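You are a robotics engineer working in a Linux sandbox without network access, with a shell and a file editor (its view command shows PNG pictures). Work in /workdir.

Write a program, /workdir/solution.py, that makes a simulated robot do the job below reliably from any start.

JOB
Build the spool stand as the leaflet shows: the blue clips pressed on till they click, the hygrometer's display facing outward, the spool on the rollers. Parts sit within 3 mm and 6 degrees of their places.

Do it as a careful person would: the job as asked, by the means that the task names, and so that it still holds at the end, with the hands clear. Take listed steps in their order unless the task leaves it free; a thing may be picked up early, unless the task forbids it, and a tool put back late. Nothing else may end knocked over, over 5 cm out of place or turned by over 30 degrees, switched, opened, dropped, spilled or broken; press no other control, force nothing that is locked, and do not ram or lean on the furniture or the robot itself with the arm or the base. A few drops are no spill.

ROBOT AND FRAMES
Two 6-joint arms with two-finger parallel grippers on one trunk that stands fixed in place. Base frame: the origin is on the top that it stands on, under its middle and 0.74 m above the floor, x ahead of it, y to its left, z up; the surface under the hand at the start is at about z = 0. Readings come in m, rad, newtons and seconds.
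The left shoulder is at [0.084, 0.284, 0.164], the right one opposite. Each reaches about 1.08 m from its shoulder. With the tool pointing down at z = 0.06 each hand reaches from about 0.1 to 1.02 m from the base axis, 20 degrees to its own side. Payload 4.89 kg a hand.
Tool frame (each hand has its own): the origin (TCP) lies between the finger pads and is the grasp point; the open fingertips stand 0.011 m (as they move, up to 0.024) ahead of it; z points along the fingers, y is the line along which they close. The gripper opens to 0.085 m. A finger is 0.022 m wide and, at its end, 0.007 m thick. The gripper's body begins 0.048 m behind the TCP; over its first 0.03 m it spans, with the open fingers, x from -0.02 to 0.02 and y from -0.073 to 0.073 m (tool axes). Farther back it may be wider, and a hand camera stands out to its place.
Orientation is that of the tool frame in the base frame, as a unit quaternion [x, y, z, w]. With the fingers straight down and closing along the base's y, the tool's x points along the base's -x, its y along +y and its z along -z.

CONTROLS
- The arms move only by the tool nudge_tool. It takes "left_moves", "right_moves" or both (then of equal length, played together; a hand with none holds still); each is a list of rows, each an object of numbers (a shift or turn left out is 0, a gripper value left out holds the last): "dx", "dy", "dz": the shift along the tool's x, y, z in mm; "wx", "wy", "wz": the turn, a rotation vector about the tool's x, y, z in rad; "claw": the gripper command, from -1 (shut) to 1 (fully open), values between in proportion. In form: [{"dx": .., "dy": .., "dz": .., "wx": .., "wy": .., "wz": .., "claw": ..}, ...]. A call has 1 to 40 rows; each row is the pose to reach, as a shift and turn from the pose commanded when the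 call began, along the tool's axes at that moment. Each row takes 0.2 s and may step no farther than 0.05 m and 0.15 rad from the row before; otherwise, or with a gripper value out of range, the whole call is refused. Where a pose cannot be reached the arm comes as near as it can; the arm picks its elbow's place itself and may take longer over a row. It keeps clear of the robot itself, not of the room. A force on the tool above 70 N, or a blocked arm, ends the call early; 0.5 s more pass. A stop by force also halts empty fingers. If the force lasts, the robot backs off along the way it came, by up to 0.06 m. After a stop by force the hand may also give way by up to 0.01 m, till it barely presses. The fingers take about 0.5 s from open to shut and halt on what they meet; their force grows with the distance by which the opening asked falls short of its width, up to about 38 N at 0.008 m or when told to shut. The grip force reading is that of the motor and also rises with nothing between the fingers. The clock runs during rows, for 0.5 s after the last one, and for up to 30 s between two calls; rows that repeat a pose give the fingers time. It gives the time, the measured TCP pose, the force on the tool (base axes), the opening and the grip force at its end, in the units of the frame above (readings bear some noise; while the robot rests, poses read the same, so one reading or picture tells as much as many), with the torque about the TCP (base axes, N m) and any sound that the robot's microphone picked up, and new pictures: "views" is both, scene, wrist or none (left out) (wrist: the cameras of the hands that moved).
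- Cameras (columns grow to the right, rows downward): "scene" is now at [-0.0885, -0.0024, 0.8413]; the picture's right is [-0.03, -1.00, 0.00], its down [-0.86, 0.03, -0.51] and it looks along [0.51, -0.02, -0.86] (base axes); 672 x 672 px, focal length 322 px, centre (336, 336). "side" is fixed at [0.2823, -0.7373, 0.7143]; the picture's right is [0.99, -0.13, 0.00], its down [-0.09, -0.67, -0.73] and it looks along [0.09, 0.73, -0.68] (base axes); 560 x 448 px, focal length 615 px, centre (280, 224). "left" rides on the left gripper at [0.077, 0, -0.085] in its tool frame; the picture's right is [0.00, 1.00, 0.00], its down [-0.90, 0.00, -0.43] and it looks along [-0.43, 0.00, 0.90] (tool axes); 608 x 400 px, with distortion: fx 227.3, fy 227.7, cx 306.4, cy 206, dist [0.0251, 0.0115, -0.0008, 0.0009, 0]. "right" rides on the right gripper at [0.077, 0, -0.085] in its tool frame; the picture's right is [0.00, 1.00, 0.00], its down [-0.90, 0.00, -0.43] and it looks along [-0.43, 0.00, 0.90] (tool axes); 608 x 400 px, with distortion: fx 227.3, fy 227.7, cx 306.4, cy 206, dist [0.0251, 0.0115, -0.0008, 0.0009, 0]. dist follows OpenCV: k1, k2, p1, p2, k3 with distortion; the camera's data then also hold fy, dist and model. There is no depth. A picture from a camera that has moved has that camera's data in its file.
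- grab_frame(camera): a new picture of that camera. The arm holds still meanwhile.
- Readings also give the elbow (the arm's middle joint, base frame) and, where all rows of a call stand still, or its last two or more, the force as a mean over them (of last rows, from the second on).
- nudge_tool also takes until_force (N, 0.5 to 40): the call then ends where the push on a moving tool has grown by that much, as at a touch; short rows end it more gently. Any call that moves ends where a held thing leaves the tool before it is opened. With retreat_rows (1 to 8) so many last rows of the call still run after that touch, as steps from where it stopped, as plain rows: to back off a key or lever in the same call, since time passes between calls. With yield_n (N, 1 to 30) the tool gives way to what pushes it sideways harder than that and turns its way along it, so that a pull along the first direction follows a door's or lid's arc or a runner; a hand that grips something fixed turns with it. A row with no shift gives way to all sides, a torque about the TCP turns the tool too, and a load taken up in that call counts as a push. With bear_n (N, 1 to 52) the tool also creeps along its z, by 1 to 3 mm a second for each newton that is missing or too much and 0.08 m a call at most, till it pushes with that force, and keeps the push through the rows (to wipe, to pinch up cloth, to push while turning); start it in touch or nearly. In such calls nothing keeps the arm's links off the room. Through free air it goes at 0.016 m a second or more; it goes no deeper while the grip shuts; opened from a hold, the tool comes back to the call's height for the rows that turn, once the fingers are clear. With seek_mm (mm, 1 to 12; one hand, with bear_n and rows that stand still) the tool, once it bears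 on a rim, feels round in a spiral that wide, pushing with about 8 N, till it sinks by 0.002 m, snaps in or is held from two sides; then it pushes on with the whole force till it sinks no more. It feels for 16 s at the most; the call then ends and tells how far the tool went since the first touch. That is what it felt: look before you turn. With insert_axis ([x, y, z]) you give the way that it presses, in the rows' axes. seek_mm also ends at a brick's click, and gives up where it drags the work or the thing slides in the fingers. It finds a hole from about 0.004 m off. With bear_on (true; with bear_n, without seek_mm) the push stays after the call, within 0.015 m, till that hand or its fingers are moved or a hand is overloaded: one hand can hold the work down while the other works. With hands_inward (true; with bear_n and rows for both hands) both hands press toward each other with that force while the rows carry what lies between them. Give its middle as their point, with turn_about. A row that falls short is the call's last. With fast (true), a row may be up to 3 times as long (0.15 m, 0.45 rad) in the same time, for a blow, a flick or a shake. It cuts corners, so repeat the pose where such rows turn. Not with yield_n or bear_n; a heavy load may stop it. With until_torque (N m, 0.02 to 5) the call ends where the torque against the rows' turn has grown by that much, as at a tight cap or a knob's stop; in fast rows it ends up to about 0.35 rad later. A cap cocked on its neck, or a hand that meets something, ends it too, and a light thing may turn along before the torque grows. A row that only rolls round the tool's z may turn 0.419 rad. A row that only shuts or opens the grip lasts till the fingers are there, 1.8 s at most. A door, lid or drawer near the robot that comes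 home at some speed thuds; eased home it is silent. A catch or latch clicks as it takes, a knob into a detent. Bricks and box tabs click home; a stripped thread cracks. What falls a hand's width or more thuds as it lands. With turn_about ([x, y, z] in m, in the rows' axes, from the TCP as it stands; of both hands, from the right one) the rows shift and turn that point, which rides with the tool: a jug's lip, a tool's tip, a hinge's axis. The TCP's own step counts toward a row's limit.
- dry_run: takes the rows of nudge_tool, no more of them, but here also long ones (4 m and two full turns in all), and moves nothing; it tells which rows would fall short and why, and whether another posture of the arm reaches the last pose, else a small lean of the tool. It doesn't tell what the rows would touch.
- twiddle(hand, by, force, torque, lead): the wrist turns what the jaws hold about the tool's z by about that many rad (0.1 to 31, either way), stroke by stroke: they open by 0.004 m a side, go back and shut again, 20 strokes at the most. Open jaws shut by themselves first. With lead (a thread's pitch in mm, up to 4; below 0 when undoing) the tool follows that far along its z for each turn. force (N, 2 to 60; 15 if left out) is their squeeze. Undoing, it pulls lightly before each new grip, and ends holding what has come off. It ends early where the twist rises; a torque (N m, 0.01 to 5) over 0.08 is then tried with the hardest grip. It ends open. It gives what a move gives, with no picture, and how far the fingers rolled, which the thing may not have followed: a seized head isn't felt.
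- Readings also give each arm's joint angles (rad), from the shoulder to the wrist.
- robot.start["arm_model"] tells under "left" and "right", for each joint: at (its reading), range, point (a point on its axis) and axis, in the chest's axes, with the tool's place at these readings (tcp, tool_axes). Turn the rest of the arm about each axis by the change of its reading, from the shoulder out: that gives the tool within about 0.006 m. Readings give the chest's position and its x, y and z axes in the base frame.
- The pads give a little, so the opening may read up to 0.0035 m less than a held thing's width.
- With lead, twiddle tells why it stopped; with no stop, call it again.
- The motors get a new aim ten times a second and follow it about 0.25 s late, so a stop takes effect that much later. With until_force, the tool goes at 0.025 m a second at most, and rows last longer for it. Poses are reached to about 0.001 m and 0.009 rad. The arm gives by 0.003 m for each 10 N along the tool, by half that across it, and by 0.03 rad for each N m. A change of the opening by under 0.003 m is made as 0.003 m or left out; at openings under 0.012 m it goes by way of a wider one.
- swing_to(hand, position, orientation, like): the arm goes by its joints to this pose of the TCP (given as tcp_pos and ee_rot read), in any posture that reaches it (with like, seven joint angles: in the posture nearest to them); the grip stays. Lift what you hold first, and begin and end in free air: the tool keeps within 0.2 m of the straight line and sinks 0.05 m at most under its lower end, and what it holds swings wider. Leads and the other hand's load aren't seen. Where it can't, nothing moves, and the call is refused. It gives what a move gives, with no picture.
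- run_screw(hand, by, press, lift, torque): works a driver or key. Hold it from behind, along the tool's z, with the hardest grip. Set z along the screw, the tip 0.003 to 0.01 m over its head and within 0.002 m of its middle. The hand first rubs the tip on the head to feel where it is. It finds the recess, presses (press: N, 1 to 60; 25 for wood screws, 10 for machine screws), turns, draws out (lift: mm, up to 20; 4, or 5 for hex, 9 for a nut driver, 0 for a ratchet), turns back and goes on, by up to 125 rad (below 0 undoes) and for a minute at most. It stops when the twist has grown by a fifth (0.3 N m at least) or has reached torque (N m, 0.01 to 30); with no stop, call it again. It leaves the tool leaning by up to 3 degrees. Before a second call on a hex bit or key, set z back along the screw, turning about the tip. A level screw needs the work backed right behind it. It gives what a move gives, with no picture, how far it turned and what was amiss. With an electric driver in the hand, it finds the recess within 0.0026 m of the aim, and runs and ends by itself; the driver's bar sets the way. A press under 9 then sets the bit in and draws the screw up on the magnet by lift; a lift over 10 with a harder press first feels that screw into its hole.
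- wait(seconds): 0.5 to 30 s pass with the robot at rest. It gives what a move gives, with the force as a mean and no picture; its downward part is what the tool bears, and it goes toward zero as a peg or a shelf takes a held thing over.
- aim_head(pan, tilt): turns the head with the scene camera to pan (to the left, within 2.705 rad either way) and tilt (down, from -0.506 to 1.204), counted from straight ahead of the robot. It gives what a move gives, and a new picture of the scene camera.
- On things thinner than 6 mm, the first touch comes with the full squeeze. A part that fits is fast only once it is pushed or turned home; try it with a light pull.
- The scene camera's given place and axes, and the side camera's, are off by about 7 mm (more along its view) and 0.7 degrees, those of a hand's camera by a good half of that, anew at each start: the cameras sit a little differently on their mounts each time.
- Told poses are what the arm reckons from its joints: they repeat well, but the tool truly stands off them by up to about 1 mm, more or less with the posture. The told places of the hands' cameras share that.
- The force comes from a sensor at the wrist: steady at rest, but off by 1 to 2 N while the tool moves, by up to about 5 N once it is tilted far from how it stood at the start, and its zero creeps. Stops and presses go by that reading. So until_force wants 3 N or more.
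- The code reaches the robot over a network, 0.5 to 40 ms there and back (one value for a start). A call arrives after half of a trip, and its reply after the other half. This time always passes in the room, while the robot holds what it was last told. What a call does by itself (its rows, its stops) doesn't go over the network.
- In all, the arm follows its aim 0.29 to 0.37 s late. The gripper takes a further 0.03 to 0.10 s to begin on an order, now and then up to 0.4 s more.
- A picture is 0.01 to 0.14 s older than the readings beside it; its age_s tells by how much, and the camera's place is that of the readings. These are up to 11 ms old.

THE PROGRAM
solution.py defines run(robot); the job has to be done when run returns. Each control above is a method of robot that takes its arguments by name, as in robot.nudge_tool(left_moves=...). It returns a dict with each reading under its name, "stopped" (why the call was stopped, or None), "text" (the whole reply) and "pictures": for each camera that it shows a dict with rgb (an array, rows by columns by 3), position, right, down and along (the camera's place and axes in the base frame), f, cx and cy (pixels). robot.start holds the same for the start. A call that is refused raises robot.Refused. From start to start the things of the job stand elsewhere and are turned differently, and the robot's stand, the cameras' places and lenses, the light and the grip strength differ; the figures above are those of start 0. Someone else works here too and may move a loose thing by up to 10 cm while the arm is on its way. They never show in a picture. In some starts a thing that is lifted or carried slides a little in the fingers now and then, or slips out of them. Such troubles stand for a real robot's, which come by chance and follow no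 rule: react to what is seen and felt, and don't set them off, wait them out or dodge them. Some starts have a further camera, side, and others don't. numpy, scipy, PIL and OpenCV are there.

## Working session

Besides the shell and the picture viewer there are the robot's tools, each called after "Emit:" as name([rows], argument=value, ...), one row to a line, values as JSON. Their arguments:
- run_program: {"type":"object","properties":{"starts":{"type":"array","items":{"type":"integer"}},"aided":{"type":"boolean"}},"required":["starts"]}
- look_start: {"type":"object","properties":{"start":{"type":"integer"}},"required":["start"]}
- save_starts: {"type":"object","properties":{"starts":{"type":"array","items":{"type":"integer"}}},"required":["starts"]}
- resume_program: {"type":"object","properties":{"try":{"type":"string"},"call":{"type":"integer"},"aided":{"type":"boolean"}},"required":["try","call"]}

Start 0 reads:
time_s: 0.0
left_tcp_pos: [0.5179, 0.3651, 0.341]
left_ee_rot: [0.001, 1.0, 0.0, 0.0]
left_force: [0.0, 0.0, 0.0]
left_ft_torque: [0.0, 0.0, 0.0]
left_finger_gap: 0.0851
left_gripper_force: 0.1
left_joint angles: [-0.176, -0.12, 0.0, 1.698, 1.578, 1.571, -0.178]
left_elbow: [0.0108, 0.4039, 0.5859]
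right_tcp_pos: [0.5545, -0.0858, 0.2625]
right_ee_rot: [0.0, 1.0, 0.0, 0.001]
right_force: [0.0, 0.0, 0.0]
right_ft_torque: [0.0, 0.0, 0.0]
right_finger_gap: 0.0851
right_gripper_force: 0.0
right_joint angles: [0.368, 0.229, 0.0, 1.531, 1.761, 1.571, 0.368]
right_elbow: [0.147, -0.3791, 0.5779]
chest position: [0.0, -0.0001, 0.164]
chest axes: [[1.0, -0.0004, 0.0], [0.0004, 1.0, 0.0], [0.0, 0.0, 1.0]]
head pan, tilt: [-0.033, 1.035]
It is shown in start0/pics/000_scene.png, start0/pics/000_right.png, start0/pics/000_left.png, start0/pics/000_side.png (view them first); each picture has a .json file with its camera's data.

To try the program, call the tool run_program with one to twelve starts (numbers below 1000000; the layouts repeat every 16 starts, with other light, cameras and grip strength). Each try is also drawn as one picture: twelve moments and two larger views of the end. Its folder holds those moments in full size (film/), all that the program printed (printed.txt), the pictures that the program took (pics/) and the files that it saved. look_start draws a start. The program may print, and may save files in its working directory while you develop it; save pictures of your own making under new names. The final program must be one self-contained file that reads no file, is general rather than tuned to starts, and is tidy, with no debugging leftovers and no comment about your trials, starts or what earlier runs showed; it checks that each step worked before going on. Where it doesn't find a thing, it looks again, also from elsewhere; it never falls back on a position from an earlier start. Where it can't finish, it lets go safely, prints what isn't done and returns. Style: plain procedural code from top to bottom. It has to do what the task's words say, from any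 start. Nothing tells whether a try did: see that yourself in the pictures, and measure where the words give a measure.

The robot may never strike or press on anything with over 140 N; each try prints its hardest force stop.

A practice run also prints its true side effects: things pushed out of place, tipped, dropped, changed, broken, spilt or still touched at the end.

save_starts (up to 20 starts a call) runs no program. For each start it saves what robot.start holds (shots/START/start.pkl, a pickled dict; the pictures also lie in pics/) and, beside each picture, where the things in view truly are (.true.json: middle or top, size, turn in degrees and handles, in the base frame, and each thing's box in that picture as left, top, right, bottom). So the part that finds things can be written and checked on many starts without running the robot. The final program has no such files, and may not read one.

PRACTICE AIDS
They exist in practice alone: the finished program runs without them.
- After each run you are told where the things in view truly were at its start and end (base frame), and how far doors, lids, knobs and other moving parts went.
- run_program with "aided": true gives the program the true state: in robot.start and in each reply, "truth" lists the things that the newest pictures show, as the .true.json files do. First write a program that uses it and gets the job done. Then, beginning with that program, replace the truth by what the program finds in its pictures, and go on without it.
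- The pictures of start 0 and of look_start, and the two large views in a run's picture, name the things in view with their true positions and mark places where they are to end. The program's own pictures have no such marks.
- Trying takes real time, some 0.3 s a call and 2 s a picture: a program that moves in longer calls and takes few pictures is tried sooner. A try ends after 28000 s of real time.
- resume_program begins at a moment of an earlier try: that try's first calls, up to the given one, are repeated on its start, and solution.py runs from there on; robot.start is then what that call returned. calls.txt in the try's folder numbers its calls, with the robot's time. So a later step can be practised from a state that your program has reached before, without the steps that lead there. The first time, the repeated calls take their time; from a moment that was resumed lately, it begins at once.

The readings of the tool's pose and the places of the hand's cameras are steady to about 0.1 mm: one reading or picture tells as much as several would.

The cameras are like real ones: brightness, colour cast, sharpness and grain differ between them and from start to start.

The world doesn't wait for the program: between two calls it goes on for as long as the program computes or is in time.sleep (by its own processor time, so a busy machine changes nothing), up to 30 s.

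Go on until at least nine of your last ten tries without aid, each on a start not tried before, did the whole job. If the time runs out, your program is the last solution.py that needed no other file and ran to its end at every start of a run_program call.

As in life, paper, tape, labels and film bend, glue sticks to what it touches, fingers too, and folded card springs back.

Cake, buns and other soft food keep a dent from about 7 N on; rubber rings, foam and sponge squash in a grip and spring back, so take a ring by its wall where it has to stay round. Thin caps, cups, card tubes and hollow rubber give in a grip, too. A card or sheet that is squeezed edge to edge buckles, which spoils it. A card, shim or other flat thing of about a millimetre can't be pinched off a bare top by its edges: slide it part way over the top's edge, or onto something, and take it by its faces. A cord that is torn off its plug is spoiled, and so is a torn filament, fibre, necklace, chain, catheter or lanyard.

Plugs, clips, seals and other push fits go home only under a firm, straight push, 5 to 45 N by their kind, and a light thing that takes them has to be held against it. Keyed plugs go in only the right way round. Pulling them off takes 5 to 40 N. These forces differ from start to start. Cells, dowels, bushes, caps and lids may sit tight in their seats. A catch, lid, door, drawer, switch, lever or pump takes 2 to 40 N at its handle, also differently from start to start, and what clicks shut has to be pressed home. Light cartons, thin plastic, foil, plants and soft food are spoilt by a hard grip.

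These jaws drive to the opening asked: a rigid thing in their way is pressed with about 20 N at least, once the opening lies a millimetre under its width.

```bash
cd /workdir; ls -laR . | head -50; cat start0/pics/*.json; nproc; free -g; python3 -V
```

```text
.:
total 16
drwxr-xr-x  4 agent agent 4096 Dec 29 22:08 .
drwxr-xr-x 22 root  root  4096 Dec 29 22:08 ..
drwxr-xr-x  2 agent agent 4096 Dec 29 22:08 pics
drwxr-xr-x  3 agent agent 4096 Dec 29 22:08 start0

./pics:
total 8
drwxr-xr-x 2 agent agent 4096 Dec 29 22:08 .
drwxr-xr-x 4 agent agent 4096 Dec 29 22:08 ..

./start0:
total 12
drwxr-xr-x 3 agent agent 4096 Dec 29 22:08 .
drwxr-xr-x 4 agent agent 4096 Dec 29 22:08 ..
drwxr-xr-x 2 agent agent 4096 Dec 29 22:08 pics

./start0/pics:
total 1684
drwxr-xr-x 2 agent agent   4096 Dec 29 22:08 .
drwxr-xr-x 3 agent agent   4096 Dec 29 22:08 ..
-rw-r--r-- 1 agent agent    275 Jan  1  1970 000_left.json
-rw-r--r-- 1 agent agent 379403 Jan  1  1970 000_left.png
-rw-r--r-- 1 agent agent    273 Jan  1  1970 000_right.json
-rw-r--r-- 1 agent agent 364223 Jan  1  1970 000_right.png
-rw-r--r-- 1 agent agent    201 Jan  1  1970 000_scene.json
-rw-r--r-- 1 agent agent 535060 Jan  1  1970 000_scene.png
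-rw-r--r-- 1 agent agent    197 Jan  1  1970 000_side.json
-rw-r--r-- 1 agent agent 414819 Jan  1  1970 000_side.png
{"position": [0.4416, 0.3645, 0.4253], "right": [0.0012, 1.0, -0.0003], "down": [0.9036, -0.0009, 0.4284], "along": [0.4284, -0.0009, -0.9036], "f": 227.3, "cx": 306.4, "cy": 206.0, "fy": 227.7, "dist": [0.0251, 0.0115, -0.0008, 0.0009, 0], "model": "radial", "age_s": 0.033}{"position": [0.4775, -0.0856, 0.347], "right": [-0.0005, 1.0, 0.0004], "down": [0.9027, 0.0003, 0.4302], "along": [0.4302, 0.0006, -0.9027], "f": 227.3, "cx": 306.4, "cy": 206.0, "fy": 227.7, "dist": [0.0251, 0.0115, -0.0008, 0.0009, 0], "model": "radial", "age_s": 0.031}{"position": [-0.0885, -0.0024, 0.8413], "right": [-0.0342, -0.9994, 0.0], "down": [-0.8597, 0.0294, -0.5099], "along": [0.5096, -0.0174, -0.8602], "f": 321.7, "cx": 336.0, "cy": 336.0, "age_s": 0.029}{"position": [0.2823, -0.7373, 0.7143], "right": [0.992, -0.1266, 0.0], "down": [-0.0859, -0.6731, -0.7345], "along": [0.093, 0.7286, -0.6786], "f": 615.4, "cx": 280.0, "cy": 224.0, "age_s": 0.034}2
               total        used        free      shared  buff/cache   available
Mem:               3           0           3           0           0           3
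Swap:              0           0           0
Python 3.13.15
```

View /workdir/start0/pics/000_scene.png

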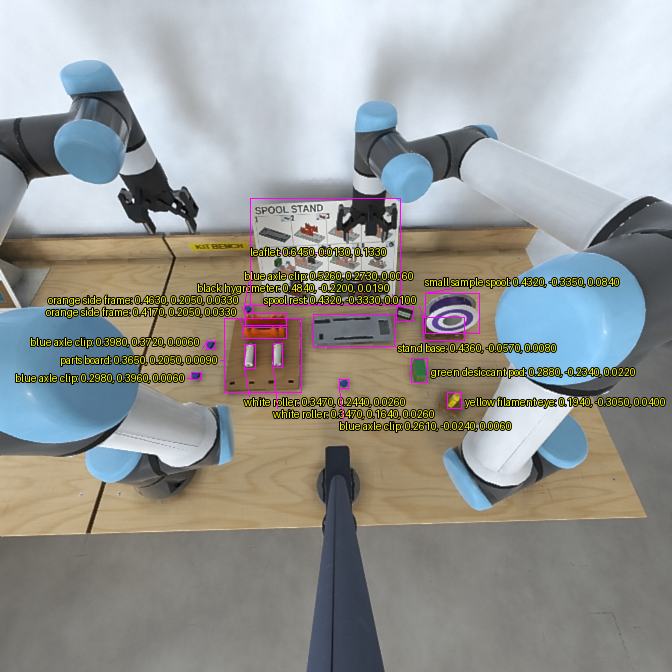

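View /workdir/start0/pics/000_right.png

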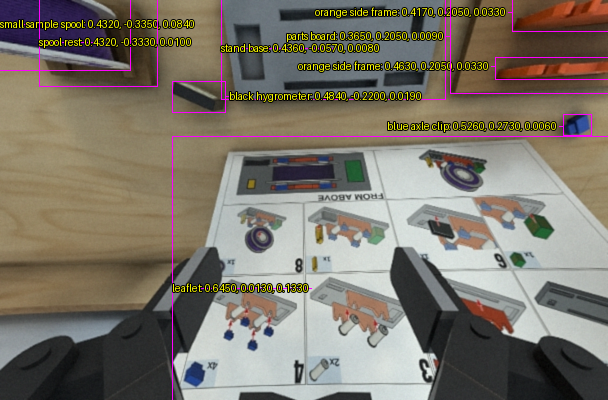

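View /workdir/start0/pics/000_left.png

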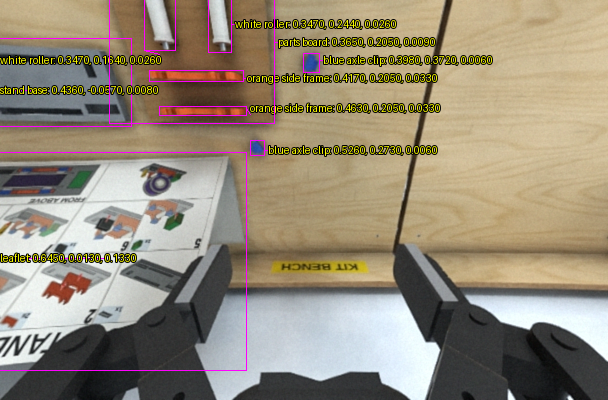

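View /workdir/start0/pics/000_side.png

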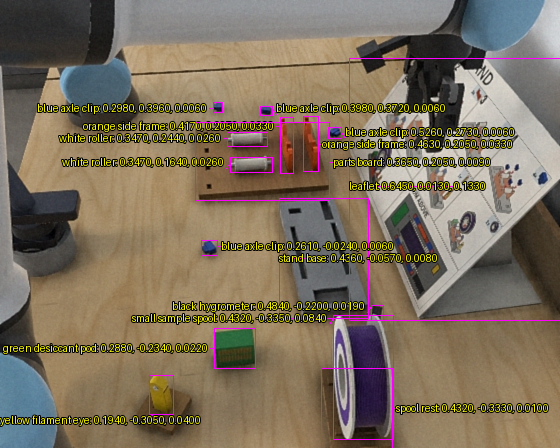

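Emit:
save_starts(starts=[0,1,2,3,4,5,6,7,8,9,10,11,12,13,14,15])

```text
shots/0: start.pkl, pics/000_scene.true.json, pics/000_right.true.json, pics/000_left.true.json, pics/000_side.true.json
shots/1: start.pkl, pics/000_scene.true.json, pics/000_right.true.json, pics/000_left.true.json, pics/000_side.true.json
shots/2: start.pkl, pics/000_scene.true.json, pics/000_right.true.json, pics/000_left.true.json, pics/000_side.true.json
shots/3: start.pkl, pics/000_scene.true.json, pics/000_right.true.json, pics/000_left.true.json, pics/000_side.true.json
shots/4: start.pkl, pics/000_scene.true.json, pics/000_right.true.json, pics/000_left.true.json, pics/000_side.true.json
shots/5: start.pkl, pics/000_scene.true.json, pics/000_right.true.json, pics/000_left.true.json, pics/000_side.true.json
shots/6: start.pkl, pics/000_scene.true.json, pics/000_right.true.json, pics/000_left.true.json, pics/000_side.true.json
shots/7: start.pkl, pics/000_scene.true.json, pics/000_right.true.json, pics/000_left.true.json, pics/000_side.true.json
shots/8: start.pkl, pics/000_scene.true.json, pics/000_right.true.json, pics/000_left.true.json, pics/000_side.true.json
shots/9: start.pkl, pics/000_scene.true.json, pics/000_right.true.json, pics/000_left.true.json, pics/000_side.true.json
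shots/10: start.pkl, pics/000_scene.true.json, pics/000_right.true.json, pics/000_left.true.json, pics/000_side.true.json
shots/11: start.pkl, pics/000_scene.true.json, pics/000_right.true.json, pics/000_left.true.json, pics/000_side.true.json
shots/12: start.pkl, pics/000_scene.true.json, pics/000_right.true.json, pics/000_left.true.json, pics/000_side.true.json
shots/13: start.pkl, pics/000_scene.true.json, pics/000_right.true.json, pics/000_left.true.json, pics/000_side.true.json
shots/14: start.pkl, pics/000_scene.true.json, pics/000_right.true.json, pics/000_left.true.json, pics/000_side.true.json
shots/15: start.pkl, pics/000_scene.true.json, pics/000_right.true.json, pics/000_left.true.json, pics/000_side.true.json
```

Emit:
look_start(start=1)

```text
time_s: 0.0
left_tcp_pos: [0.5863, 0.3387, 0.2434]
left_ee_rot: [0.0, 1.0, 0.0, 0.0]
left_force: [0.0, 0.0, 0.0]
left_ft_torque: [0.0, 0.0, 0.0]
left_finger_gap: 0.0853
left_gripper_force: 0.0
left_joint angles: [-0.101, 0.087, 0.0, 1.747, 1.833, 1.571, -0.101]
left_elbow: [0.097, 0.4172, 0.587]
right_tcp_pos: [0.5535, -0.0923, 0.3135]
right_ee_rot: [0.0, 1.0, 0.0, 0.0]
right_force: [0.0, 0.0, 0.0]
right_ft_torque: [0.0, 0.0, 0.0]
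right_finger_gap: 0.0853
right_gripper_force: 0.0
right_joint angles: [0.358, 0.202, 0.0, 1.431, 1.635, 1.571, 0.358]
right_elbow: [0.1378, -0.3831, 0.5799]
chest position: [-0.0001, 0.0001, 0.164]
chest axes: [[1.0, 0.0, 0.0], [0.0, 1.0, 0.0], [0.0, 0.0, 1.0]]
head pan, tilt: [-0.222, 1.121]
pictures: runs/002_start1/pics/000_scene.png, runs/002_start1/pics/000_right.png, runs/002_start1/pics/000_left.png, runs/002_start1/pics/000_side.png
```

```bash
cd /workdir; ls -R shots/0 runs; for f in shots/0/pics/000_scene.true.json; do cat $f; done; python3 -c "
import pickle
d=pickle.load(open('shots/0/start.pkl','rb'))
for k,v in d.items():
    if k=='pictures':
        for c,p in v.items(): print(c,{a:(b if a!='rgb' else b.shape) for a,b in p.items()})
    else: print(k,repr(v))
"
```

```text
runs:
002_start1

runs/002_start1:
pics

runs/002_start1/pics:
000_left.json
000_left.png
000_right.json
000_right.png
000_scene.json
000_scene.png
000_side.json
000_side.png

shots/0:
pics
start.pkl

shots/0/pics:
000_left.json
000_left.png
000_left.true.json
000_right.json
000_right.png
000_right.true.json
000_scene.json
000_scene.png
000_scene.true.json
000_side.json
000_side.png
000_side.true.json
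{"time_s": 0.0, "things": [{"name": "stand base", "centre": [0.436, -0.057, 0.008], "size": [0.24, 0.096, 0.016], "yaw": 91.0, "tilt": 0, "foot_top_z": [0.0, 0.016], "box": [313, 314, 394, 346]}, {"name": "orange side frame", "centre": [0.417, 0.205, 0.033], "size": [0.116, 0.008, 0.054], "yaw": -90.0, "tilt": 0, "foot_top_z": [0.006, 0.06], "box": [243, 327, 286, 338]}, {"name": "white roller", "centre": [0.347, 0.244, 0.026], "size": [0.024, 0.024, 0.075], "yaw": -90.0, "tilt": 90, "foot_top_z": [0.013, 0.038], "box": [244, 344, 255, 368]}, {"name": "orange side frame", "centre": [0.463, 0.205, 0.033], "size": [0.116, 0.008, 0.054], "yaw": -90.0, "tilt": 0, "foot_top_z": [0.006, 0.06], "box": [245, 313, 286, 325]}, {"name": "white roller", "centre": [0.347, 0.164, 0.026], "size": [0.024, 0.024, 0.075], "yaw": -90.0, "tilt": 90, "foot_top_z": [0.013, 0.038], "box": [273, 343, 282, 367]}, {"name": "green desiccant pod", "centre": [0.288, -0.234, 0.022], "size": [0.028, 0.052, 0.044], "yaw": -89.0, "tilt": 0, "foot_top_z": [0.0, 0.044], "box": [411, 358, 427, 382]}, {"name": "black hygrometer", "centre": [0.484, -0.22, 0.019], "size": [0.048, 0.014, 0.038], "yaw": -113.0, "tilt": 0, "foot_top_z": [0.0, 0.038], "box": [396, 306, 413, 321]}, {"name": "yellow filament eye", "centre": [0.194, -0.305, 0.04], "size": [0.014, 0.02, 0.068], "yaw": -119.0, "tilt": 0, "foot_top_z": [0.006, 0.074], "box": [447, 392, 461, 408]}, {"name": "small sample spool", "centre": [0.432, -0.335, 0.084], "size": [0.14, 0.14, 0.044], "yaw": -93.0, "tilt": 90, "foot_top_z": [0.012, 0.156], "box": [425, 293, 479, 333]}, {"name": "blue axle clip", "centre": [0.298, 0.396, 0.006], "size": [0.022, 0.012, 0.019], "yaw": 85.0, "tilt": 90, "foot_top_z": [0.0, 0.012], "box": [191, 372, 201, 379]}, {"name":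 "blue axle clip", "centre": [0.398, 0.372, 0.006], "size": [0.022, 0.012, 0.019], "yaw": -22.0, "tilt": 90, "foot_top_z": [0.0, 0.012], "box": [206, 341, 215, 349]}, {"name": "blue axle clip", "centre": [0.261, -0.024, 0.006], "size": [0.022, 0.012, 0.019], "yaw": 116.0, "tilt": 90, "foot_top_z": [0.0, 0.012], "box": [339, 379, 348, 388]}, {"name": "blue axle clip", "centre": [0.526, 0.273, 0.006], "size": [0.022, 0.012, 0.019], "yaw": -144.0, "tilt": 90, "foot_top_z": [0.0, 0.012], "box": [244, 305, 252, 313]}, {"name": "leaflet", "centre": [0.645, 0.013, 0.133], "size": [0.42, 0.193, 0.265], "yaw": -88.0, "tilt": 0, "foot_top_z": [0.0, 0.265], "box": [250, 198, 400, 305]}, {"name": "spool rest", "centre": [0.432, -0.333, 0.01], "size": [0.112, 0.072, 0.02], "yaw": -93.0, "tilt": 0, "foot_top_z": [0.0, 0.02], "box": [423, 317, 464, 340]}, {"name": "parts board", "centre": [0.365, 0.205, 0.009], "size": [0.204, 0.232, 0.018], "yaw": -90.0, "tilt": 0, "foot_top_z": [0.0, 0.018], "box": [224, 318, 301, 392]}]}stopped None
text 'time_s: 0.0\nleft_tcp_pos: [0.5179, 0.3651, 0.341]\nleft_ee_rot: [0.001, 1.0, 0.0, 0.0]\nleft_force: [0.0, 0.0, 0.0]\nleft_ft_torque: [0.0, 0.0, 0.0]\nleft_finger_gap: 0.0851\nleft_gripper_force: 0.1\nleft_joint angles: [-0.176, -0.12, 0.0, 1.698, 1.578, 1.571, -0.178]\nleft_elbow: [0.0108, 0.4039, 0.5859]\nright_tcp_pos: [0.5545, -0.0858, 0.2625]\nright_ee_rot: [0.0, 1.0, 0.0, 0.001]\nright_force: [0.0, 0.0, 0.0]\nright_ft_torque: [0.0, 0.0, 0.0]\nright_finger_gap: 0.0851\nright_gripper_force: 0.0\nright_joint angles: [0.368, 0.229, 0.0, 1.531, 1.761, 1.571, 0.368]\nright_elbow: [0.147, -0.3791, 0.5779]\nchest position: [0.0, -0.0001, 0.164]\nchest axes: [[1.0, -0.0004, 0.0], [0.0004, 1.0, 0.0], [0.0, 0.0, 1.0]]\nhead pan, tilt: [-0.033, 1.035]'
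time_s 0.0
left_tcp_pos [0.5179, 0.3651, 0.341]
left_ee_rot [0.001, 1.0, 0.0, 0.0]
left_force [0.0, 0.0, 0.0]
left_ft_torque [0.0, 0.0, 0.0]
left_finger_gap 0.0851
left_gripper_force 0.1
left_joint angles [-0.176, -0.12, 0.0, 1.698, 1.578, 1.571, -0.178]
left_elbow [0.0108, 0.4039, 0.5859]
right_tcp_pos [0.5545, -0.0858, 0.2625]
right_ee_rot [0.0, 1.0, 0.0, 0.001]
right_force [0.0, 0.0, 0.0]
right_ft_torque [0.0, 0.0, 0.0]
right_finger_gap 0.0851
right_gripper_force 0.0
right_joint angles [0.368, 0.229, 0.0, 1.531, 1.761, 1.571, 0.368]
right_elbow [0.147, -0.3791, 0.5779]
chest position [0.0, -0.0001, 0.164]
chest axes [[1.0, -0.0004, 0.0], [0.0004, 1.0, 0.0], [0.0, 0.0, 1.0]]
head pan, tilt [-0.033, 1.035]
scene {'position': array([-0.0885, -0.0024,  0.8413]), 'right': array([-0.0342, -0.9994,  0.    ]), 'down': array([-0.8597,  0.0294, -0.5099]), 'along': array([ 0.5096, -0.0174, -0.8602]), 'f': 321.7, 'cx': 336.0, 'cy': 336.0, 'age_s': 0.029, 'rgb': (672, 672, 3)}
right {'position': array([ 0.4775, -0.0856,  0.347 ]), 'right': array([-5.e-04,  1.e+00,  4.e-04]), 'down': array([9.027e-01, 3.000e-04, 4.302e-01]), 'along': array([ 4.302e-01,  6.000e-04, -9.027e-01]), 'f': 227.3, 'cx': 306.4, 'cy': 206.0, 'fy': 227.7, 'dist': array([ 0.0251,  0.0115, -0.0008,  0.0009,  0.    ]), 'model': 'radial', 'age_s': 0.031, 'rgb': (400, 608, 3)}
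left {'position': array([0.4416, 0.3645, 0.4253]), 'right': array([ 1.2e-03,  1.0e+00, -3.0e-04]), 'down': array([ 9.036e-01, -9.000e-04,  4.284e-01]), 'along': array([ 4.284e-01, -9.000e-04, -9.036e-01]), 'f': 227.3, 'cx': 306.4, 'cy': 206.0, 'fy': 227.7, 'dist': array([ 0.0251,  0.0115, -0.0008,  0.0009,  0.    ]), 'model': 'radial', 'age_s': 0.033, 'rgb': (400, 608, 3)}
side {'position': array([ 0.2823, -0.7373,  0.7143]), 'right': array([ 0.992 , -0.1266,  0.    ]), 'down': array([-0.0859, -0.6731, -0.7345]), 'along': array([ 0.093 ,  0.7286, -0.6786]), 'f': 615.4, 'cx': 280.0, 'cy': 224.0, 'age_s': 0.034, 'rgb': (448, 560, 3)}
arm_model {'left': {'at': [-0.17628, -0.11973, 0.0, 1.69821, 1.5776, 1.57045, -0.1775], 'range': [[-2.96706, 2.96706], [-1.65806, 1.95477], [0.0, 0.0], [0.03491, 2.86234], [-1.15192, 4.76475], [-2.96706, 2.96706], [-3.05433, 3.05433]], 'point': [[0.06, 0.42, 0.0], [0.0842, 0.2841, 0.0], [0.0842, 0.2841, 0.0], [0.0113, 0.4042, 0.422], [0.3972, 0.473, 0.419], [0.4195, 0.3479, 0.419], [0.5178, 0.3654, 0.3189]], 'axis': [[0.0, 0.0, -1.0], [-0.1754, 0.9845, 0.0], [0.0, 0.0, 0.0], [-0.1754, 0.9845, 0.0], [0.1754, -0.9845, 0.0], [0.9845, 0.1754, -0.0009], [0.0008, 0.0004, 1.0]], 'slides': [False, False, False, False, False, False, False], 'tcp': [0.5177, 0.3654, 0.1769], 'tool_axes': [[-1.0, 0.0011, 0.0008], [0.0011, 1.0, -0.0004], [-0.0008, -0.0004, -1.0]]}, 'right': {'at': [0.36809, 0.22899, 0.0, 1.53048, 1.76086, 1.57062, 0.36757], 'range': [[-2.96706, 2.96706], [-1.65806, 1.95477], [0.0, 0.0], [0.03491, 2.86234], [-1.15192, 4.76475], [-2.96706, 2.96706], [-3.05433, 3.05433]], 'point': [[0.06, -0.42, 0.0], [0.0103, -0.2912, 0.0], [0.0103, -0.2912, 0.0], [0.1475, -0.3788, 0.4139], [0.5067, -0.2402, 0.3404], [0.461, -0.1217, 0.3404], [0.5544, -0.0856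, 0.2405]], 'axis': [[0.0, 0.0, 1.0], [-0.3599, 0.933, 0.0], [0.0, 0.0, 0.0], [-0.3599, 0.933, 0.0], [0.3599, -0.933, 0.0], [-0.933, -0.3599, -0.0013], [0.0012, 0.0006, -1.0]], 'slides': [False, False, False, False, False, False, False], 'tcp': [0.5546, -0.0856, 0.0985], 'tool_axes': [[-1.0, -0.0006, -0.0012], [-0.0006, 1.0, 0.0006], [0.0012, 0.0006, -1.0]]}}
```

View /workdir/runs/002_start1/pics/000_scene.png

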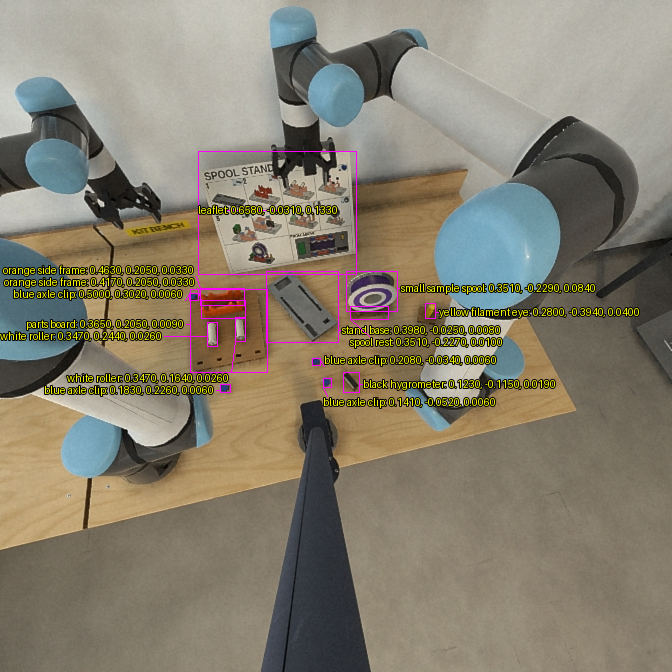

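```bash
cd /workdir; cat > tt.py <<'E'
import json,glob,sys
def truth(s):
    T={}
    for f in sorted(glob.glob(f'shots/{s}/pics/*.true.json')):
        for t in json.load(open(f))['things']:
            T[(t['name'],tuple(t['centre']))]=t
    return list(T.values())
if __name__=='__main__':
  for s in range(16):
    print('--',s, len(glob.glob(f'shots/{s}/pics/*.true.json')))
    for t in sorted(truth(s),key=lambda t:t['name']):
        print('  ',t['name'][:24].ljust(24),t['centre'],t['size'],t['yaw'],t['tilt'], {k:v for k,v in t.items() if k not in('name','centre','size','yaw','tilt','box','foot_top_z')} or '')
E
python3 tt.py
python3 -c "
from PIL import Image
for g in range(2):
  M=Image.new('RGB',(4*500,2*400))
  for i in range(8):
    s=g*8+i
    M.paste(Image.open(f'shots/{s}/pics/000_scene.png').crop((86,130,586,530)),((i%4)*500,(i//4)*400))
  M.save(f'pics/m{g}.png')
"
```

```text
-- 0 4
   black hygrometer         [0.484, -0.22, 0.019] [0.048, 0.014, 0.038] -113.0 0 
   blue axle clip           [0.298, 0.396, 0.006] [0.022, 0.012, 0.019] 85.0 90 
   blue axle clip           [0.398, 0.372, 0.006] [0.022, 0.012, 0.019] -22.0 90 
   blue axle clip           [0.261, -0.024, 0.006] [0.022, 0.012, 0.019] 116.0 90 
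   blue axle clip           [0.526, 0.273, 0.006] [0.022, 0.012, 0.019] -144.0 90 
   green desiccant pod      [0.288, -0.234, 0.022] [0.028, 0.052, 0.044] -89.0 0 
   leaflet                  [0.645, 0.013, 0.133] [0.42, 0.193, 0.265] -88.0 0 
   orange side frame        [0.417, 0.205, 0.033] [0.116, 0.008, 0.054] -90.0 0 
   orange side frame        [0.463, 0.205, 0.033] [0.116, 0.008, 0.054] -90.0 0 
   parts board              [0.365, 0.205, 0.009] [0.204, 0.232, 0.018] -90.0 0 
   small sample spool       [0.432, -0.335, 0.084] [0.14, 0.14, 0.044] -93.0 90 
   spool rest               [0.432, -0.333, 0.01] [0.112, 0.072, 0.02] -93.0 0 
   stand base               [0.436, -0.057, 0.008] [0.24, 0.096, 0.016] 91.0 0 
   white roller             [0.347, 0.244, 0.026] [0.024, 0.024, 0.075] -90.0 90 
   white roller             [0.347, 0.164, 0.026] [0.024, 0.024, 0.075] -90.0 90 
   yellow filament eye      [0.194, -0.305, 0.04] [0.014, 0.02, 0.068] -119.0 0 
-- 1 4
   black hygrometer         [0.123, -0.115, 0.019] [0.048, 0.014, 0.038] -154.0 0 
   blue axle clip           [0.5, 0.302, 0.006] [0.022, 0.012, 0.019] 84.0 90 
   blue axle clip           [0.208, -0.034, 0.006] [0.022, 0.012, 0.019] -98.0 90 
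   blue axle clip           [0.183, 0.226, 0.006] [0.022, 0.012, 0.019] 74.0 90 
   blue axle clip           [0.141, -0.052, 0.006] [0.022, 0.012, 0.019] -178.0 90 
   green desiccant pod      [0.195, -0.49, 0.022] [0.028, 0.052, 0.044] -13.0 0 
   leaflet                  [0.658, -0.031, 0.133] [0.42, 0.193, 0.265] -90.0 0 
   orange side frame        [0.417, 0.205, 0.033] [0.116, 0.008, 0.054] -90.0 0 
   orange side frame        [0.463, 0.205, 0.033] [0.116, 0.008, 0.054] -90.0 0 
   parts board              [0.365, 0.205, 0.009] [0.204, 0.232, 0.018] -90.0 0 
   small sample spool       [0.351, -0.229, 0.084] [0.14, 0.14, 0.044] -96.0 90 
   spool rest               [0.351, -0.227, 0.01] [0.112, 0.072, 0.02] -96.0 0 
   stand base               [0.398, -0.025, 0.008] [0.24, 0.096, 0.016] -153.0 0 
   white roller             [0.347, 0.244, 0.026] [0.024, 0.024, 0.075] -90.0 90 
   white roller             [0.347, 0.164, 0.026] [0.024, 0.024, 0.075] -90.0 90 
   yellow filament eye      [0.28, -0.394, 0.04] [0.014, 0.02, 0.068] -113.0 0 
-- 2 4
   black hygrometer         [0.153, -0.18, 0.019] [0.048, 0.014, 0.038] 58.0 0 
   blue axle clip           [0.093, 0.054, 0.006] [0.022, 0.012, 0.019] 114.0 90 
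   blue axle clip           [0.424, 0.288, 0.006] [0.022, 0.012, 0.019] -142.0 90 
   blue axle clip           [0.195, 0.261, 0.006] [0.022, 0.012, 0.019] -54.0 90 
   blue axle clip           [0.19, 0.081, 0.006] [0.022, 0.012, 0.019] 33.0 90 
   green desiccant pod      [0.317, -0.217, 0.022] [0.028, 0.052, 0.044] -108.0 0 
   leaflet                  [0.617, 0.005, 0.133] [0.42, 0.193, 0.265] -88.0 0 
   orange side frame        [0.421, 0.152, 0.033] [0.116, 0.008, 0.054] -91.0 0 
   orange side frame        [0.467, 0.151, 0.033] [0.116, 0.008, 0.054] -91.0 0 
   parts board              [0.369, 0.153, 0.009] [0.204, 0.232, 0.018] -91.0 0 
   small sample spool       [0.422, -0.35, 0.084] [0.14, 0.14, 0.044] -98.0 90 
   spool rest               [0.422, -0.348, 0.01] [0.112, 0.072, 0.02] -98.0 0 
   stand base               [0.253, -0.057, 0.008] [0.24, 0.096, 0.016] 164.0 0 
   white roller             [0.352, 0.192, 0.026] [0.024, 0.024, 0.075] -91.0 90 
   white roller             [0.35, 0.112, 0.026] [0.024, 0.024, 0.075] -91.0 90 
   yellow filament eye      [0.244, -0.388, 0.04] [0.014, 0.02, 0.068] -108.0 0 
-- 3 4
   black hygrometer         [0.274, -0.334, 0.019] [0.048, 0.014, 0.038] 146.0 0 
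   blue axle clip           [0.18, 0.131, 0.006] [0.022, 0.012, 0.019] -33.0 90 
   blue axle clip           [0.561, 0.255, 0.006] [0.022, 0.012, 0.019] -74.0 90 
   blue axle clip           [0.248, 0.06, 0.006] [0.022, 0.012, 0.019] -82.0 90 
   blue axle clip           [0.471, 0.05, 0.006] [0.022, 0.012, 0.019] 7.0 90 
   green desiccant pod      [0.229, -0.101, 0.022] [0.028, 0.052, 0.044] 121.0 0 
   leaflet                  [0.637, -0.035, 0.133] [0.42, 0.193, 0.265] -92.0 0 
   orange side frame        [0.417, 0.255, 0.033] [0.116, 0.008, 0.054] -90.0 0 
   orange side frame        [0.463, 0.255, 0.033] [0.116, 0.008, 0.054] -90.0 0 
   parts board              [0.365, 0.255, 0.009] [0.204, 0.232, 0.018] -90.0 0 
   small sample spool       [0.45, -0.285, 0.084] [0.14, 0.14, 0.044] -124.0 90 
   spool rest               [0.451, -0.284, 0.01] [0.112, 0.072, 0.02] -124.0 0 
   stand base               [0.341, 0.009, 0.008] [0.24, 0.096, 0.016] -85.0 0 
   white roller             [0.347, 0.294, 0.026] [0.024, 0.024, 0.075] -90.0 90 
   white roller             [0.347, 0.214, 0.026] [0.024, 0.024, 0.075] -90.0 90 
   yellow filament eye      [0.333, -0.248, 0.04] [0.014, 0.02, 0.068] -108.0 0 
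-- 4 4
   black hygrometer         [0.264, -0.14, 0.019] [0.048, 0.014, 0.038] -178.0 0 
   blue axle clip           [0.232, 0.044, 0.006] [0.022, 0.012, 0.019] 58.0 90 
   blue axle clip           [0.111, 0.095, 0.006] [0.022, 0.012, 0.019] 73.0 90 
   blue axle clip           [0.109, 0.035, 0.006] [0.022, 0.012, 0.019] 59.0 90 
   blue axle clip           [0.427, 0.349, 0.006] [0.022, 0.012, 0.019] -134.0 90 
   green desiccant pod      [0.255, -0.261, 0.022] [0.028, 0.052, 0.044] 64.0 0 
   leaflet                  [0.627, -0.109, 0.133] [0.42, 0.193, 0.265] -98.0 0 
   orange side frame        [0.391, 0.193, 0.033] [0.116, 0.008, 0.054] -88.0 0 
   orange side frame        [0.437, 0.195, 0.033] [0.116, 0.008, 0.054] -88.0 0 
   parts board              [0.34, 0.19, 0.009] [0.204, 0.232, 0.018] -88.0 0 
   small sample spool       [0.427, -0.359, 0.084] [0.14, 0.14, 0.044] -70.0 90 
   spool rest               [0.427, -0.358, 0.01] [0.112, 0.072, 0.02] -70.0 0 
   stand base               [0.359, -0.039, 0.008] [0.24, 0.096, 0.016] 179.0 0 
   white roller             [0.32, 0.229, 0.026] [0.024, 0.024, 0.075] -88.0 90 
   white roller             [0.323, 0.149, 0.026] [0.024, 0.024, 0.075] -88.0 90 
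   yellow filament eye      [0.274, -0.445, 0.04] [0.014, 0.02, 0.068] -94.0 0 
-- 5 4
   black hygrometer         [0.301, -0.401, 0.019] [0.048, 0.014, 0.038] -80.0 0 
   blue axle clip           [0.497, 0.185, 0.006] [0.022, 0.012, 0.019] -27.0 90 
   blue axle clip           [0.166, 0.13, 0.006] [0.022, 0.012, 0.019] 54.0 90 
   blue axle clip           [0.254, 0.35, 0.006] [0.022, 0.012, 0.019] -90.0 90 
   blue axle clip           [0.073, 0.245, 0.006] [0.022, 0.012, 0.019] -150.0 90 
   green desiccant pod      [0.21, -0.132, 0.022] [0.028, 0.052, 0.044] 119.0 0 
   leaflet                  [0.663, -0.084, 0.133] [0.42, 0.193, 0.265] -90.0 0 
   orange side frame        [0.417, 0.205, 0.033] [0.116, 0.008, 0.054] -90.0 0 
   orange side frame        [0.463, 0.205, 0.033] [0.116, 0.008, 0.054] -90.0 0 
   parts board              [0.365, 0.205, 0.009] [0.204, 0.232, 0.018] -90.0 0 
   small sample spool       [0.393, -0.325, 0.084] [0.14, 0.14, 0.044] -69.0 90 
   spool rest               [0.392, -0.323, 0.01] [0.112, 0.072, 0.02] -69.0 0 
   stand base               [0.401, -0.092, 0.008] [0.24, 0.096, 0.016] -142.0 0 
   white roller             [0.347, 0.244, 0.026] [0.024, 0.024, 0.075] -90.0 90 
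   white roller             [0.347, 0.164, 0.026] [0.024, 0.024, 0.075] -90.0 90 
   yellow filament eye      [0.179, -0.321, 0.04] [0.014, 0.02, 0.068] -111.0 0 
-- 6 4
   black hygrometer         [0.389, -0.205, 0.019] [0.048, 0.014, 0.038] -172.0 0 
   blue axle clip           [0.5, 0.031, 0.006] [0.022, 0.012, 0.019] -129.0 90 
   blue axle clip           [0.13, 0.187, 0.006] [0.022, 0.012, 0.019] 43.0 90 
   blue axle clip           [0.13, 0.283, 0.006] [0.022, 0.012, 0.019] -25.0 90 
   blue axle clip           [0.629, 0.118, 0.006] [0.022, 0.012, 0.019] -171.0 90 
   green desiccant pod      [0.167, -0.306, 0.022] [0.028, 0.052, 0.044] 91.0 0 
   leaflet                  [0.644, -0.131, 0.133] [0.42, 0.193, 0.265] -85.0 0 
   orange side frame        [0.407, 0.12, 0.033] [0.116, 0.008, 0.054] -90.0 0 
   orange side frame        [0.453, 0.12, 0.033] [0.116, 0.008, 0.054] -90.0 0 
   parts board              [0.355, 0.12, 0.009] [0.204, 0.232, 0.018] -90.0 0 
   small sample spool       [0.337, -0.354, 0.084] [0.14, 0.14, 0.044] -80.0 90 
   spool rest               [0.337, -0.352, 0.01] [0.112, 0.072, 0.02] -80.0 0 
   stand base               [0.389, -0.082, 0.008] [0.24, 0.096, 0.016] -179.0 0 
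   white roller             [0.337, 0.159, 0.026] [0.024, 0.024, 0.075] -90.0 90 
   white roller             [0.337, 0.079, 0.026] [0.024, 0.024, 0.075] -90.0 90 
   yellow filament eye      [0.277, -0.498, 0.04] [0.014, 0.02, 0.068] -91.0 0 
-- 7 4
   black hygrometer         [0.476, -0.3, 0.019] [0.048, 0.014, 0.038] -124.0 0 
   blue axle clip           [0.324, 0.085, 0.006] [0.022, 0.012, 0.019] 141.0 90 
   blue axle clip           [0.164, 0.013, 0.006] [0.022, 0.012, 0.019] 39.0 90 
   blue axle clip           [0.181, -0.125, 0.006] [0.022, 0.012, 0.019] 81.0 90 
   blue axle clip           [0.475, -0.188, 0.006] [0.022, 0.012, 0.019] -89.0 90 
   green desiccant pod      [0.163, -0.247, 0.022] [0.028, 0.052, 0.044] 128.0 0 
   leaflet                  [0.647, -0.089, 0.133] [0.42, 0.193, 0.265] -94.0 0 
   orange side frame        [0.416, 0.226, 0.033] [0.116, 0.008, 0.054] -95.0 0 
   orange side frame        [0.461, 0.222, 0.033] [0.116, 0.008, 0.054] -95.0 0 
   parts board              [0.364, 0.231, 0.009] [0.204, 0.232, 0.018] -95.0 0 
   small sample spool       [0.367, -0.287, 0.084] [0.14, 0.14, 0.044] -116.0 90 
   spool rest               [0.368, -0.285, 0.01] [0.112, 0.072, 0.02] -116.0 0 
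   stand base               [0.337, -0.044, 0.008] [0.24, 0.096, 0.016] -166.0 0 
   white roller             [0.349, 0.272, 0.026] [0.024, 0.024, 0.075] -95.0 90 
   white roller             [0.342, 0.192, 0.026] [0.024, 0.024, 0.075] -95.0 90 
   yellow filament eye      [0.239, -0.436, 0.04] [0.014, 0.02, 0.068] -105.0 0 
-- 8 4
   black hygrometer         [0.424, -0.437, 0.019] [0.048, 0.014, 0.038] 9.0 0 
   blue axle clip           [0.513, 0.146, 0.006] [0.022, 0.012, 0.019] 16.0 90 
   blue axle clip           [0.139, 0.142, 0.006] [0.022, 0.012, 0.019] 117.0 90 
   blue axle clip           [0.282, 0.368, 0.006] [0.022, 0.012, 0.019] -111.0 90 
   blue axle clip           [0.148, -0.03, 0.006] [0.022, 0.012, 0.019] -38.0 90 
   green desiccant pod      [0.262, -0.309, 0.022] [0.028, 0.052, 0.044] -153.0 0 
   leaflet                  [0.639, -0.099, 0.133] [0.42, 0.193, 0.265] -91.0 0 
   orange side frame        [0.388, 0.213, 0.033] [0.116, 0.008, 0.054] -91.0 0 
   orange side frame        [0.434, 0.212, 0.033] [0.116, 0.008, 0.054] -91.0 0 
   parts board              [0.336, 0.214, 0.009] [0.204, 0.232, 0.018] -91.0 0 
   small sample spool       [0.446, -0.315, 0.084] [0.14, 0.14, 0.044] -79.0 90 
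   spool rest               [0.445, -0.313, 0.01] [0.112, 0.072, 0.02] -79.0 0 
   stand base               [0.361, -0.083, 0.008] [0.24, 0.096, 0.016] -147.0 0 
   white roller             [0.318, 0.253, 0.026] [0.024, 0.024, 0.075] -91.0 90 
   white roller             [0.317, 0.173, 0.026] [0.024, 0.024, 0.075] -91.0 90 
   yellow filament eye      [0.234, -0.46, 0.04] [0.014, 0.02, 0.068] -69.0 0 
-- 9 4
   black hygrometer         [0.348, -0.294, 0.019] [0.048, 0.014, 0.038] -32.0 0 
   blue axle clip           [0.594, 0.094, 0.006] [0.022, 0.012, 0.019] 128.0 90 
   blue axle clip           [0.13, 0.198, 0.006] [0.022, 0.012, 0.019] 74.0 90 
   blue axle clip           [0.098, 0.026, 0.006] [0.022, 0.012, 0.019] 65.0 90 
   blue axle clip           [0.179, -0.03, 0.006] [0.022, 0.012, 0.019] 58.0 90 
   green desiccant pod      [0.178, -0.18, 0.022] [0.028, 0.052, 0.044] -53.0 0 
   leaflet                  [0.642, -0.18, 0.133] [0.42, 0.193, 0.265] -87.0 0 
   orange side frame        [0.417, 0.205, 0.033] [0.116, 0.008, 0.054] -90.0 0 
   orange side frame        [0.463, 0.205, 0.033] [0.116, 0.008, 0.054] -90.0 0 
   parts board              [0.365, 0.205, 0.009] [0.204, 0.232, 0.018] -90.0 0 
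   small sample spool       [0.451, -0.315, 0.084] [0.14, 0.14, 0.044] -106.0 90 
   spool rest               [0.452, -0.314, 0.01] [0.112, 0.072, 0.02] -106.0 0 
   stand base               [0.38, -0.045, 0.008] [0.24, 0.096, 0.016] 146.0 0 
   white roller             [0.347, 0.244, 0.026] [0.024, 0.024, 0.075] -90.0 90 
   white roller             [0.347, 0.164, 0.026] [0.024, 0.024, 0.075] -90.0 90 
   yellow filament eye      [0.23, -0.381, 0.04] [0.014, 0.02, 0.068] -54.0 0 
-- 10 4
   black hygrometer         [0.2, -0.365, 0.019] [0.048, 0.014, 0.038] 161.0 0 
   blue axle clip           [0.283, 0.083, 0.006] [0.022, 0.012, 0.019] 156.0 90 
   blue axle clip           [0.349, 0.078, 0.006] [0.022, 0.012, 0.019] 96.0 90 
   blue axle clip           [0.196, 0.027, 0.006] [0.022, 0.012, 0.019] 66.0 90 
   blue axle clip           [0.471, 0.102, 0.006] [0.022, 0.012, 0.019] 125.0 90 
   green desiccant pod      [0.204, -0.243, 0.022] [0.028, 0.052, 0.044] 44.0 0 
   leaflet                  [0.643, 0.002, 0.133] [0.42, 0.193, 0.265] -89.0 0 
   orange side frame        [0.389, 0.245, 0.033] [0.116, 0.008, 0.054] -94.0 0 
   orange side frame        [0.435, 0.242, 0.033] [0.116, 0.008, 0.054] -94.0 0 
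   parts board              [0.337, 0.249, 0.009] [0.204, 0.232, 0.018] -94.0 0 
   small sample spool       [0.429, -0.281, 0.084] [0.14, 0.14, 0.044] -111.0 90 
   spool rest               [0.429, -0.279, 0.01] [0.112, 0.072, 0.02] -111.0 0 
   stand base               [0.27, -0.11, 0.008] [0.24, 0.096, 0.016] -168.0 0 
   white roller             [0.321, 0.289, 0.026] [0.024, 0.024, 0.075] -94.0 90 
   white roller             [0.316, 0.209, 0.026] [0.024, 0.024, 0.075] -94.0 90 
   yellow filament eye      [0.319, -0.325, 0.04] [0.014, 0.02, 0.068] -61.0 0 
-- 11 4
   black hygrometer         [0.312, -0.246, 0.019] [0.048, 0.014, 0.038] 41.0 0 
   blue axle clip           [0.072, 0.061, 0.006] [0.022, 0.012, 0.019] 103.0 90 
   blue axle clip           [0.447, 0.055, 0.006] [0.022, 0.012, 0.019] -13.0 90 
   blue axle clip           [0.237, 0.159, 0.006] [0.022, 0.012, 0.019] -89.0 90 
   blue axle clip           [0.62, 0.173, 0.006] [0.022, 0.012, 0.019] -103.0 90 
   green desiccant pod      [0.194, 0.071, 0.022] [0.028, 0.052, 0.044] 20.0 0 
   leaflet                  [0.643, -0.077, 0.133] [0.42, 0.193, 0.265] -90.0 0 
   orange side frame        [0.425, 0.232, 0.033] [0.116, 0.008, 0.054] -90.0 0 
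   orange side frame        [0.471, 0.232, 0.033] [0.116, 0.008, 0.054] -90.0 0 
   parts board              [0.373, 0.232, 0.009] [0.204, 0.232, 0.018] -90.0 0 
   small sample spool       [0.467, -0.334, 0.084] [0.14, 0.14, 0.044] -81.0 90 
   spool rest               [0.467, -0.332, 0.01] [0.112, 0.072, 0.02] -81.0 0 
   stand base               [0.249, -0.104, 0.008] [0.24, 0.096, 0.016] -19.0 0 
   white roller             [0.355, 0.271, 0.026] [0.024, 0.024, 0.075] -90.0 90 
   white roller             [0.355, 0.191, 0.026] [0.024, 0.024, 0.075] -90.0 90 
   yellow filament eye      [0.214, -0.385, 0.04] [0.014, 0.02, 0.068] -59.0 0 
-- 12 4
   black hygrometer         [0.236, -0.131, 0.019] [0.048, 0.014, 0.038] -78.0 0 
   blue axle clip           [0.306, 0.391, 0.006] [0.022, 0.012, 0.019] -104.0 90 
   blue axle clip           [0.318, 0.043, 0.006] [0.022, 0.012, 0.019] -85.0 90 
   blue axle clip           [0.196, 0.107, 0.006] [0.022, 0.012, 0.019] 14.0 90 
   blue axle clip           [0.237, -0.051, 0.006] [0.022, 0.012, 0.019] -160.0 90 
   green desiccant pod      [0.417, -0.403, 0.022] [0.028, 0.052, 0.044] 134.0 0 
   leaflet                  [0.641, 0.084, 0.133] [0.42, 0.193, 0.265] -84.0 0 
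   orange side frame        [0.438, 0.238, 0.033] [0.116, 0.008, 0.054] -88.0 0 
   orange side frame        [0.484, 0.239, 0.033] [0.116, 0.008, 0.054] -88.0 0 
   parts board              [0.386, 0.236, 0.009] [0.204, 0.232, 0.018] -88.0 0 
   small sample spool       [0.453, -0.244, 0.084] [0.14, 0.14, 0.044] -111.0 90 
   spool rest               [0.454, -0.242, 0.01] [0.112, 0.072, 0.02] -111.0 0 
   stand base               [0.426, -0.017, 0.008] [0.24, 0.096, 0.016] -81.0 0 
   white roller             [0.367, 0.275, 0.026] [0.024, 0.024, 0.075] -88.0 90 
   white roller             [0.369, 0.195, 0.026] [0.024, 0.024, 0.075] -88.0 90 
   yellow filament eye      [0.232, -0.313, 0.04] [0.014, 0.02, 0.068] -129.0 0 
-- 13 4
   black hygrometer         [0.131, -0.174, 0.019] [0.048, 0.014, 0.038] 66.0 0 
   blue axle clip           [0.326, 0.386, 0.006] [0.022, 0.012, 0.019] -161.0 90 
   blue axle clip           [0.16, 0.04, 0.006] [0.022, 0.012, 0.019] -174.0 90 
   blue axle clip           [0.259, 0.382, 0.006] [0.022, 0.012, 0.019] 158.0 90 
   blue axle clip           [0.338, -0.215, 0.006] [0.022, 0.012, 0.019] -97.0 90 
   green desiccant pod      [0.27, -0.21, 0.022] [0.028, 0.052, 0.044] 50.0 0 
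   leaflet                  [0.642, -0.165, 0.133] [0.42, 0.193, 0.265] -85.0 0 
   orange side frame        [0.417, 0.205, 0.033] [0.116, 0.008, 0.054] -90.0 0 
   orange side frame        [0.463, 0.205, 0.033] [0.116, 0.008, 0.054] -90.0 0 
   parts board              [0.365, 0.205, 0.009] [0.204, 0.232, 0.018] -90.0 0 
   small sample spool       [0.457, -0.287, 0.084] [0.14, 0.14, 0.044] -107.0 90 
   spool rest               [0.458, -0.285, 0.01] [0.112, 0.072, 0.02] -107.0 0 
   stand base               [0.336, -0.035, 0.008] [0.24, 0.096, 0.016] -9.0 0 
   white roller             [0.347, 0.244, 0.026] [0.024, 0.024, 0.075] -90.0 90 
   white roller             [0.347, 0.164, 0.026] [0.024, 0.024, 0.075] -90.0 90 
   yellow filament eye      [0.29, -0.432, 0.04] [0.014, 0.02, 0.068] -64.0 0 
-- 14 4
   black hygrometer         [0.34, -0.49, 0.019] [0.048, 0.014, 0.038] 158.0 0 
   blue axle clip           [0.152, -0.069, 0.006] [0.022, 0.012, 0.019] 30.0 90 
   blue axle clip           [0.327, 0.384, 0.006] [0.022, 0.012, 0.019] -129.0 90 
   blue axle clip           [0.211, 0.038, 0.006] [0.022, 0.012, 0.019] 11.0 90 
   blue axle clip           [0.16, -0.136, 0.006] [0.022, 0.012, 0.019] -21.0 90 
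   green desiccant pod      [0.238, -0.159, 0.022] [0.028, 0.052, 0.044] 101.0 0 
   leaflet                  [0.64, -0.013, 0.133] [0.42, 0.193, 0.265] -97.0 0 
   orange side frame        [0.358, 0.222, 0.033] [0.116, 0.008, 0.054] -94.0 0 
   orange side frame        [0.404, 0.219, 0.033] [0.116, 0.008, 0.054] -94.0 0 
   parts board              [0.306, 0.225, 0.009] [0.204, 0.232, 0.018] -94.0 0 
   small sample spool       [0.454, -0.32, 0.084] [0.14, 0.14, 0.044] -69.0 90 
   spool rest               [0.453, -0.318, 0.01] [0.112, 0.072, 0.02] -69.0 0 
   stand base               [0.373, -0.072, 0.008] [0.24, 0.096, 0.016] -106.0 0 
   white roller             [0.29, 0.266, 0.026] [0.024, 0.024, 0.075] -94.0 90 
   white roller             [0.285, 0.186, 0.026] [0.024, 0.024, 0.075] -94.0 90 
   yellow filament eye      [0.207, -0.349, 0.04] [0.014, 0.02, 0.068] -102.0 0 
-- 15 4
   black hygrometer         [0.222, -0.066, 0.019] [0.048, 0.014, 0.038] -14.0 0 
   blue axle clip           [0.395, 0.125, 0.006] [0.022, 0.012, 0.019] -60.0 90 
   blue axle clip           [0.195, 0.434, 0.006] [0.022, 0.012, 0.019] -102.0 90 
   blue axle clip           [0.225, 0.126, 0.006] [0.022, 0.012, 0.019] 71.0 90 
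   blue axle clip           [0.258, 0.044, 0.006] [0.022, 0.012, 0.019] -18.0 90 
   green desiccant pod      [0.189, -0.123, 0.022] [0.028, 0.052, 0.044] -120.0 0 
   leaflet                  [0.641, 0.01, 0.133] [0.42, 0.193, 0.265] -87.0 0 
   orange side frame        [0.426, 0.313, 0.033] [0.116, 0.008, 0.054] -82.0 0 
   orange side frame        [0.472, 0.32, 0.033] [0.116, 0.008, 0.054] -82.0 0 
   parts board              [0.375, 0.305, 0.009] [0.204, 0.232, 0.018] -82.0 0 
   small sample spool       [0.404, -0.278, 0.084] [0.14, 0.14, 0.044] -91.0 90 
   spool rest               [0.404, -0.276, 0.01] [0.112, 0.072, 0.02] -91.0 0 
   stand base               [0.401, -0.032, 0.008] [0.24, 0.096, 0.016] -126.0 0 
   white roller             [0.351, 0.341, 0.026] [0.024, 0.024, 0.075] -82.0 90 
   white roller             [0.363, 0.262, 0.026] [0.024, 0.024, 0.075] -82.0 90 
   yellow filament eye      [0.235, -0.362, 0.04] [0.014, 0.02, 0.068] -94.0 0 
```

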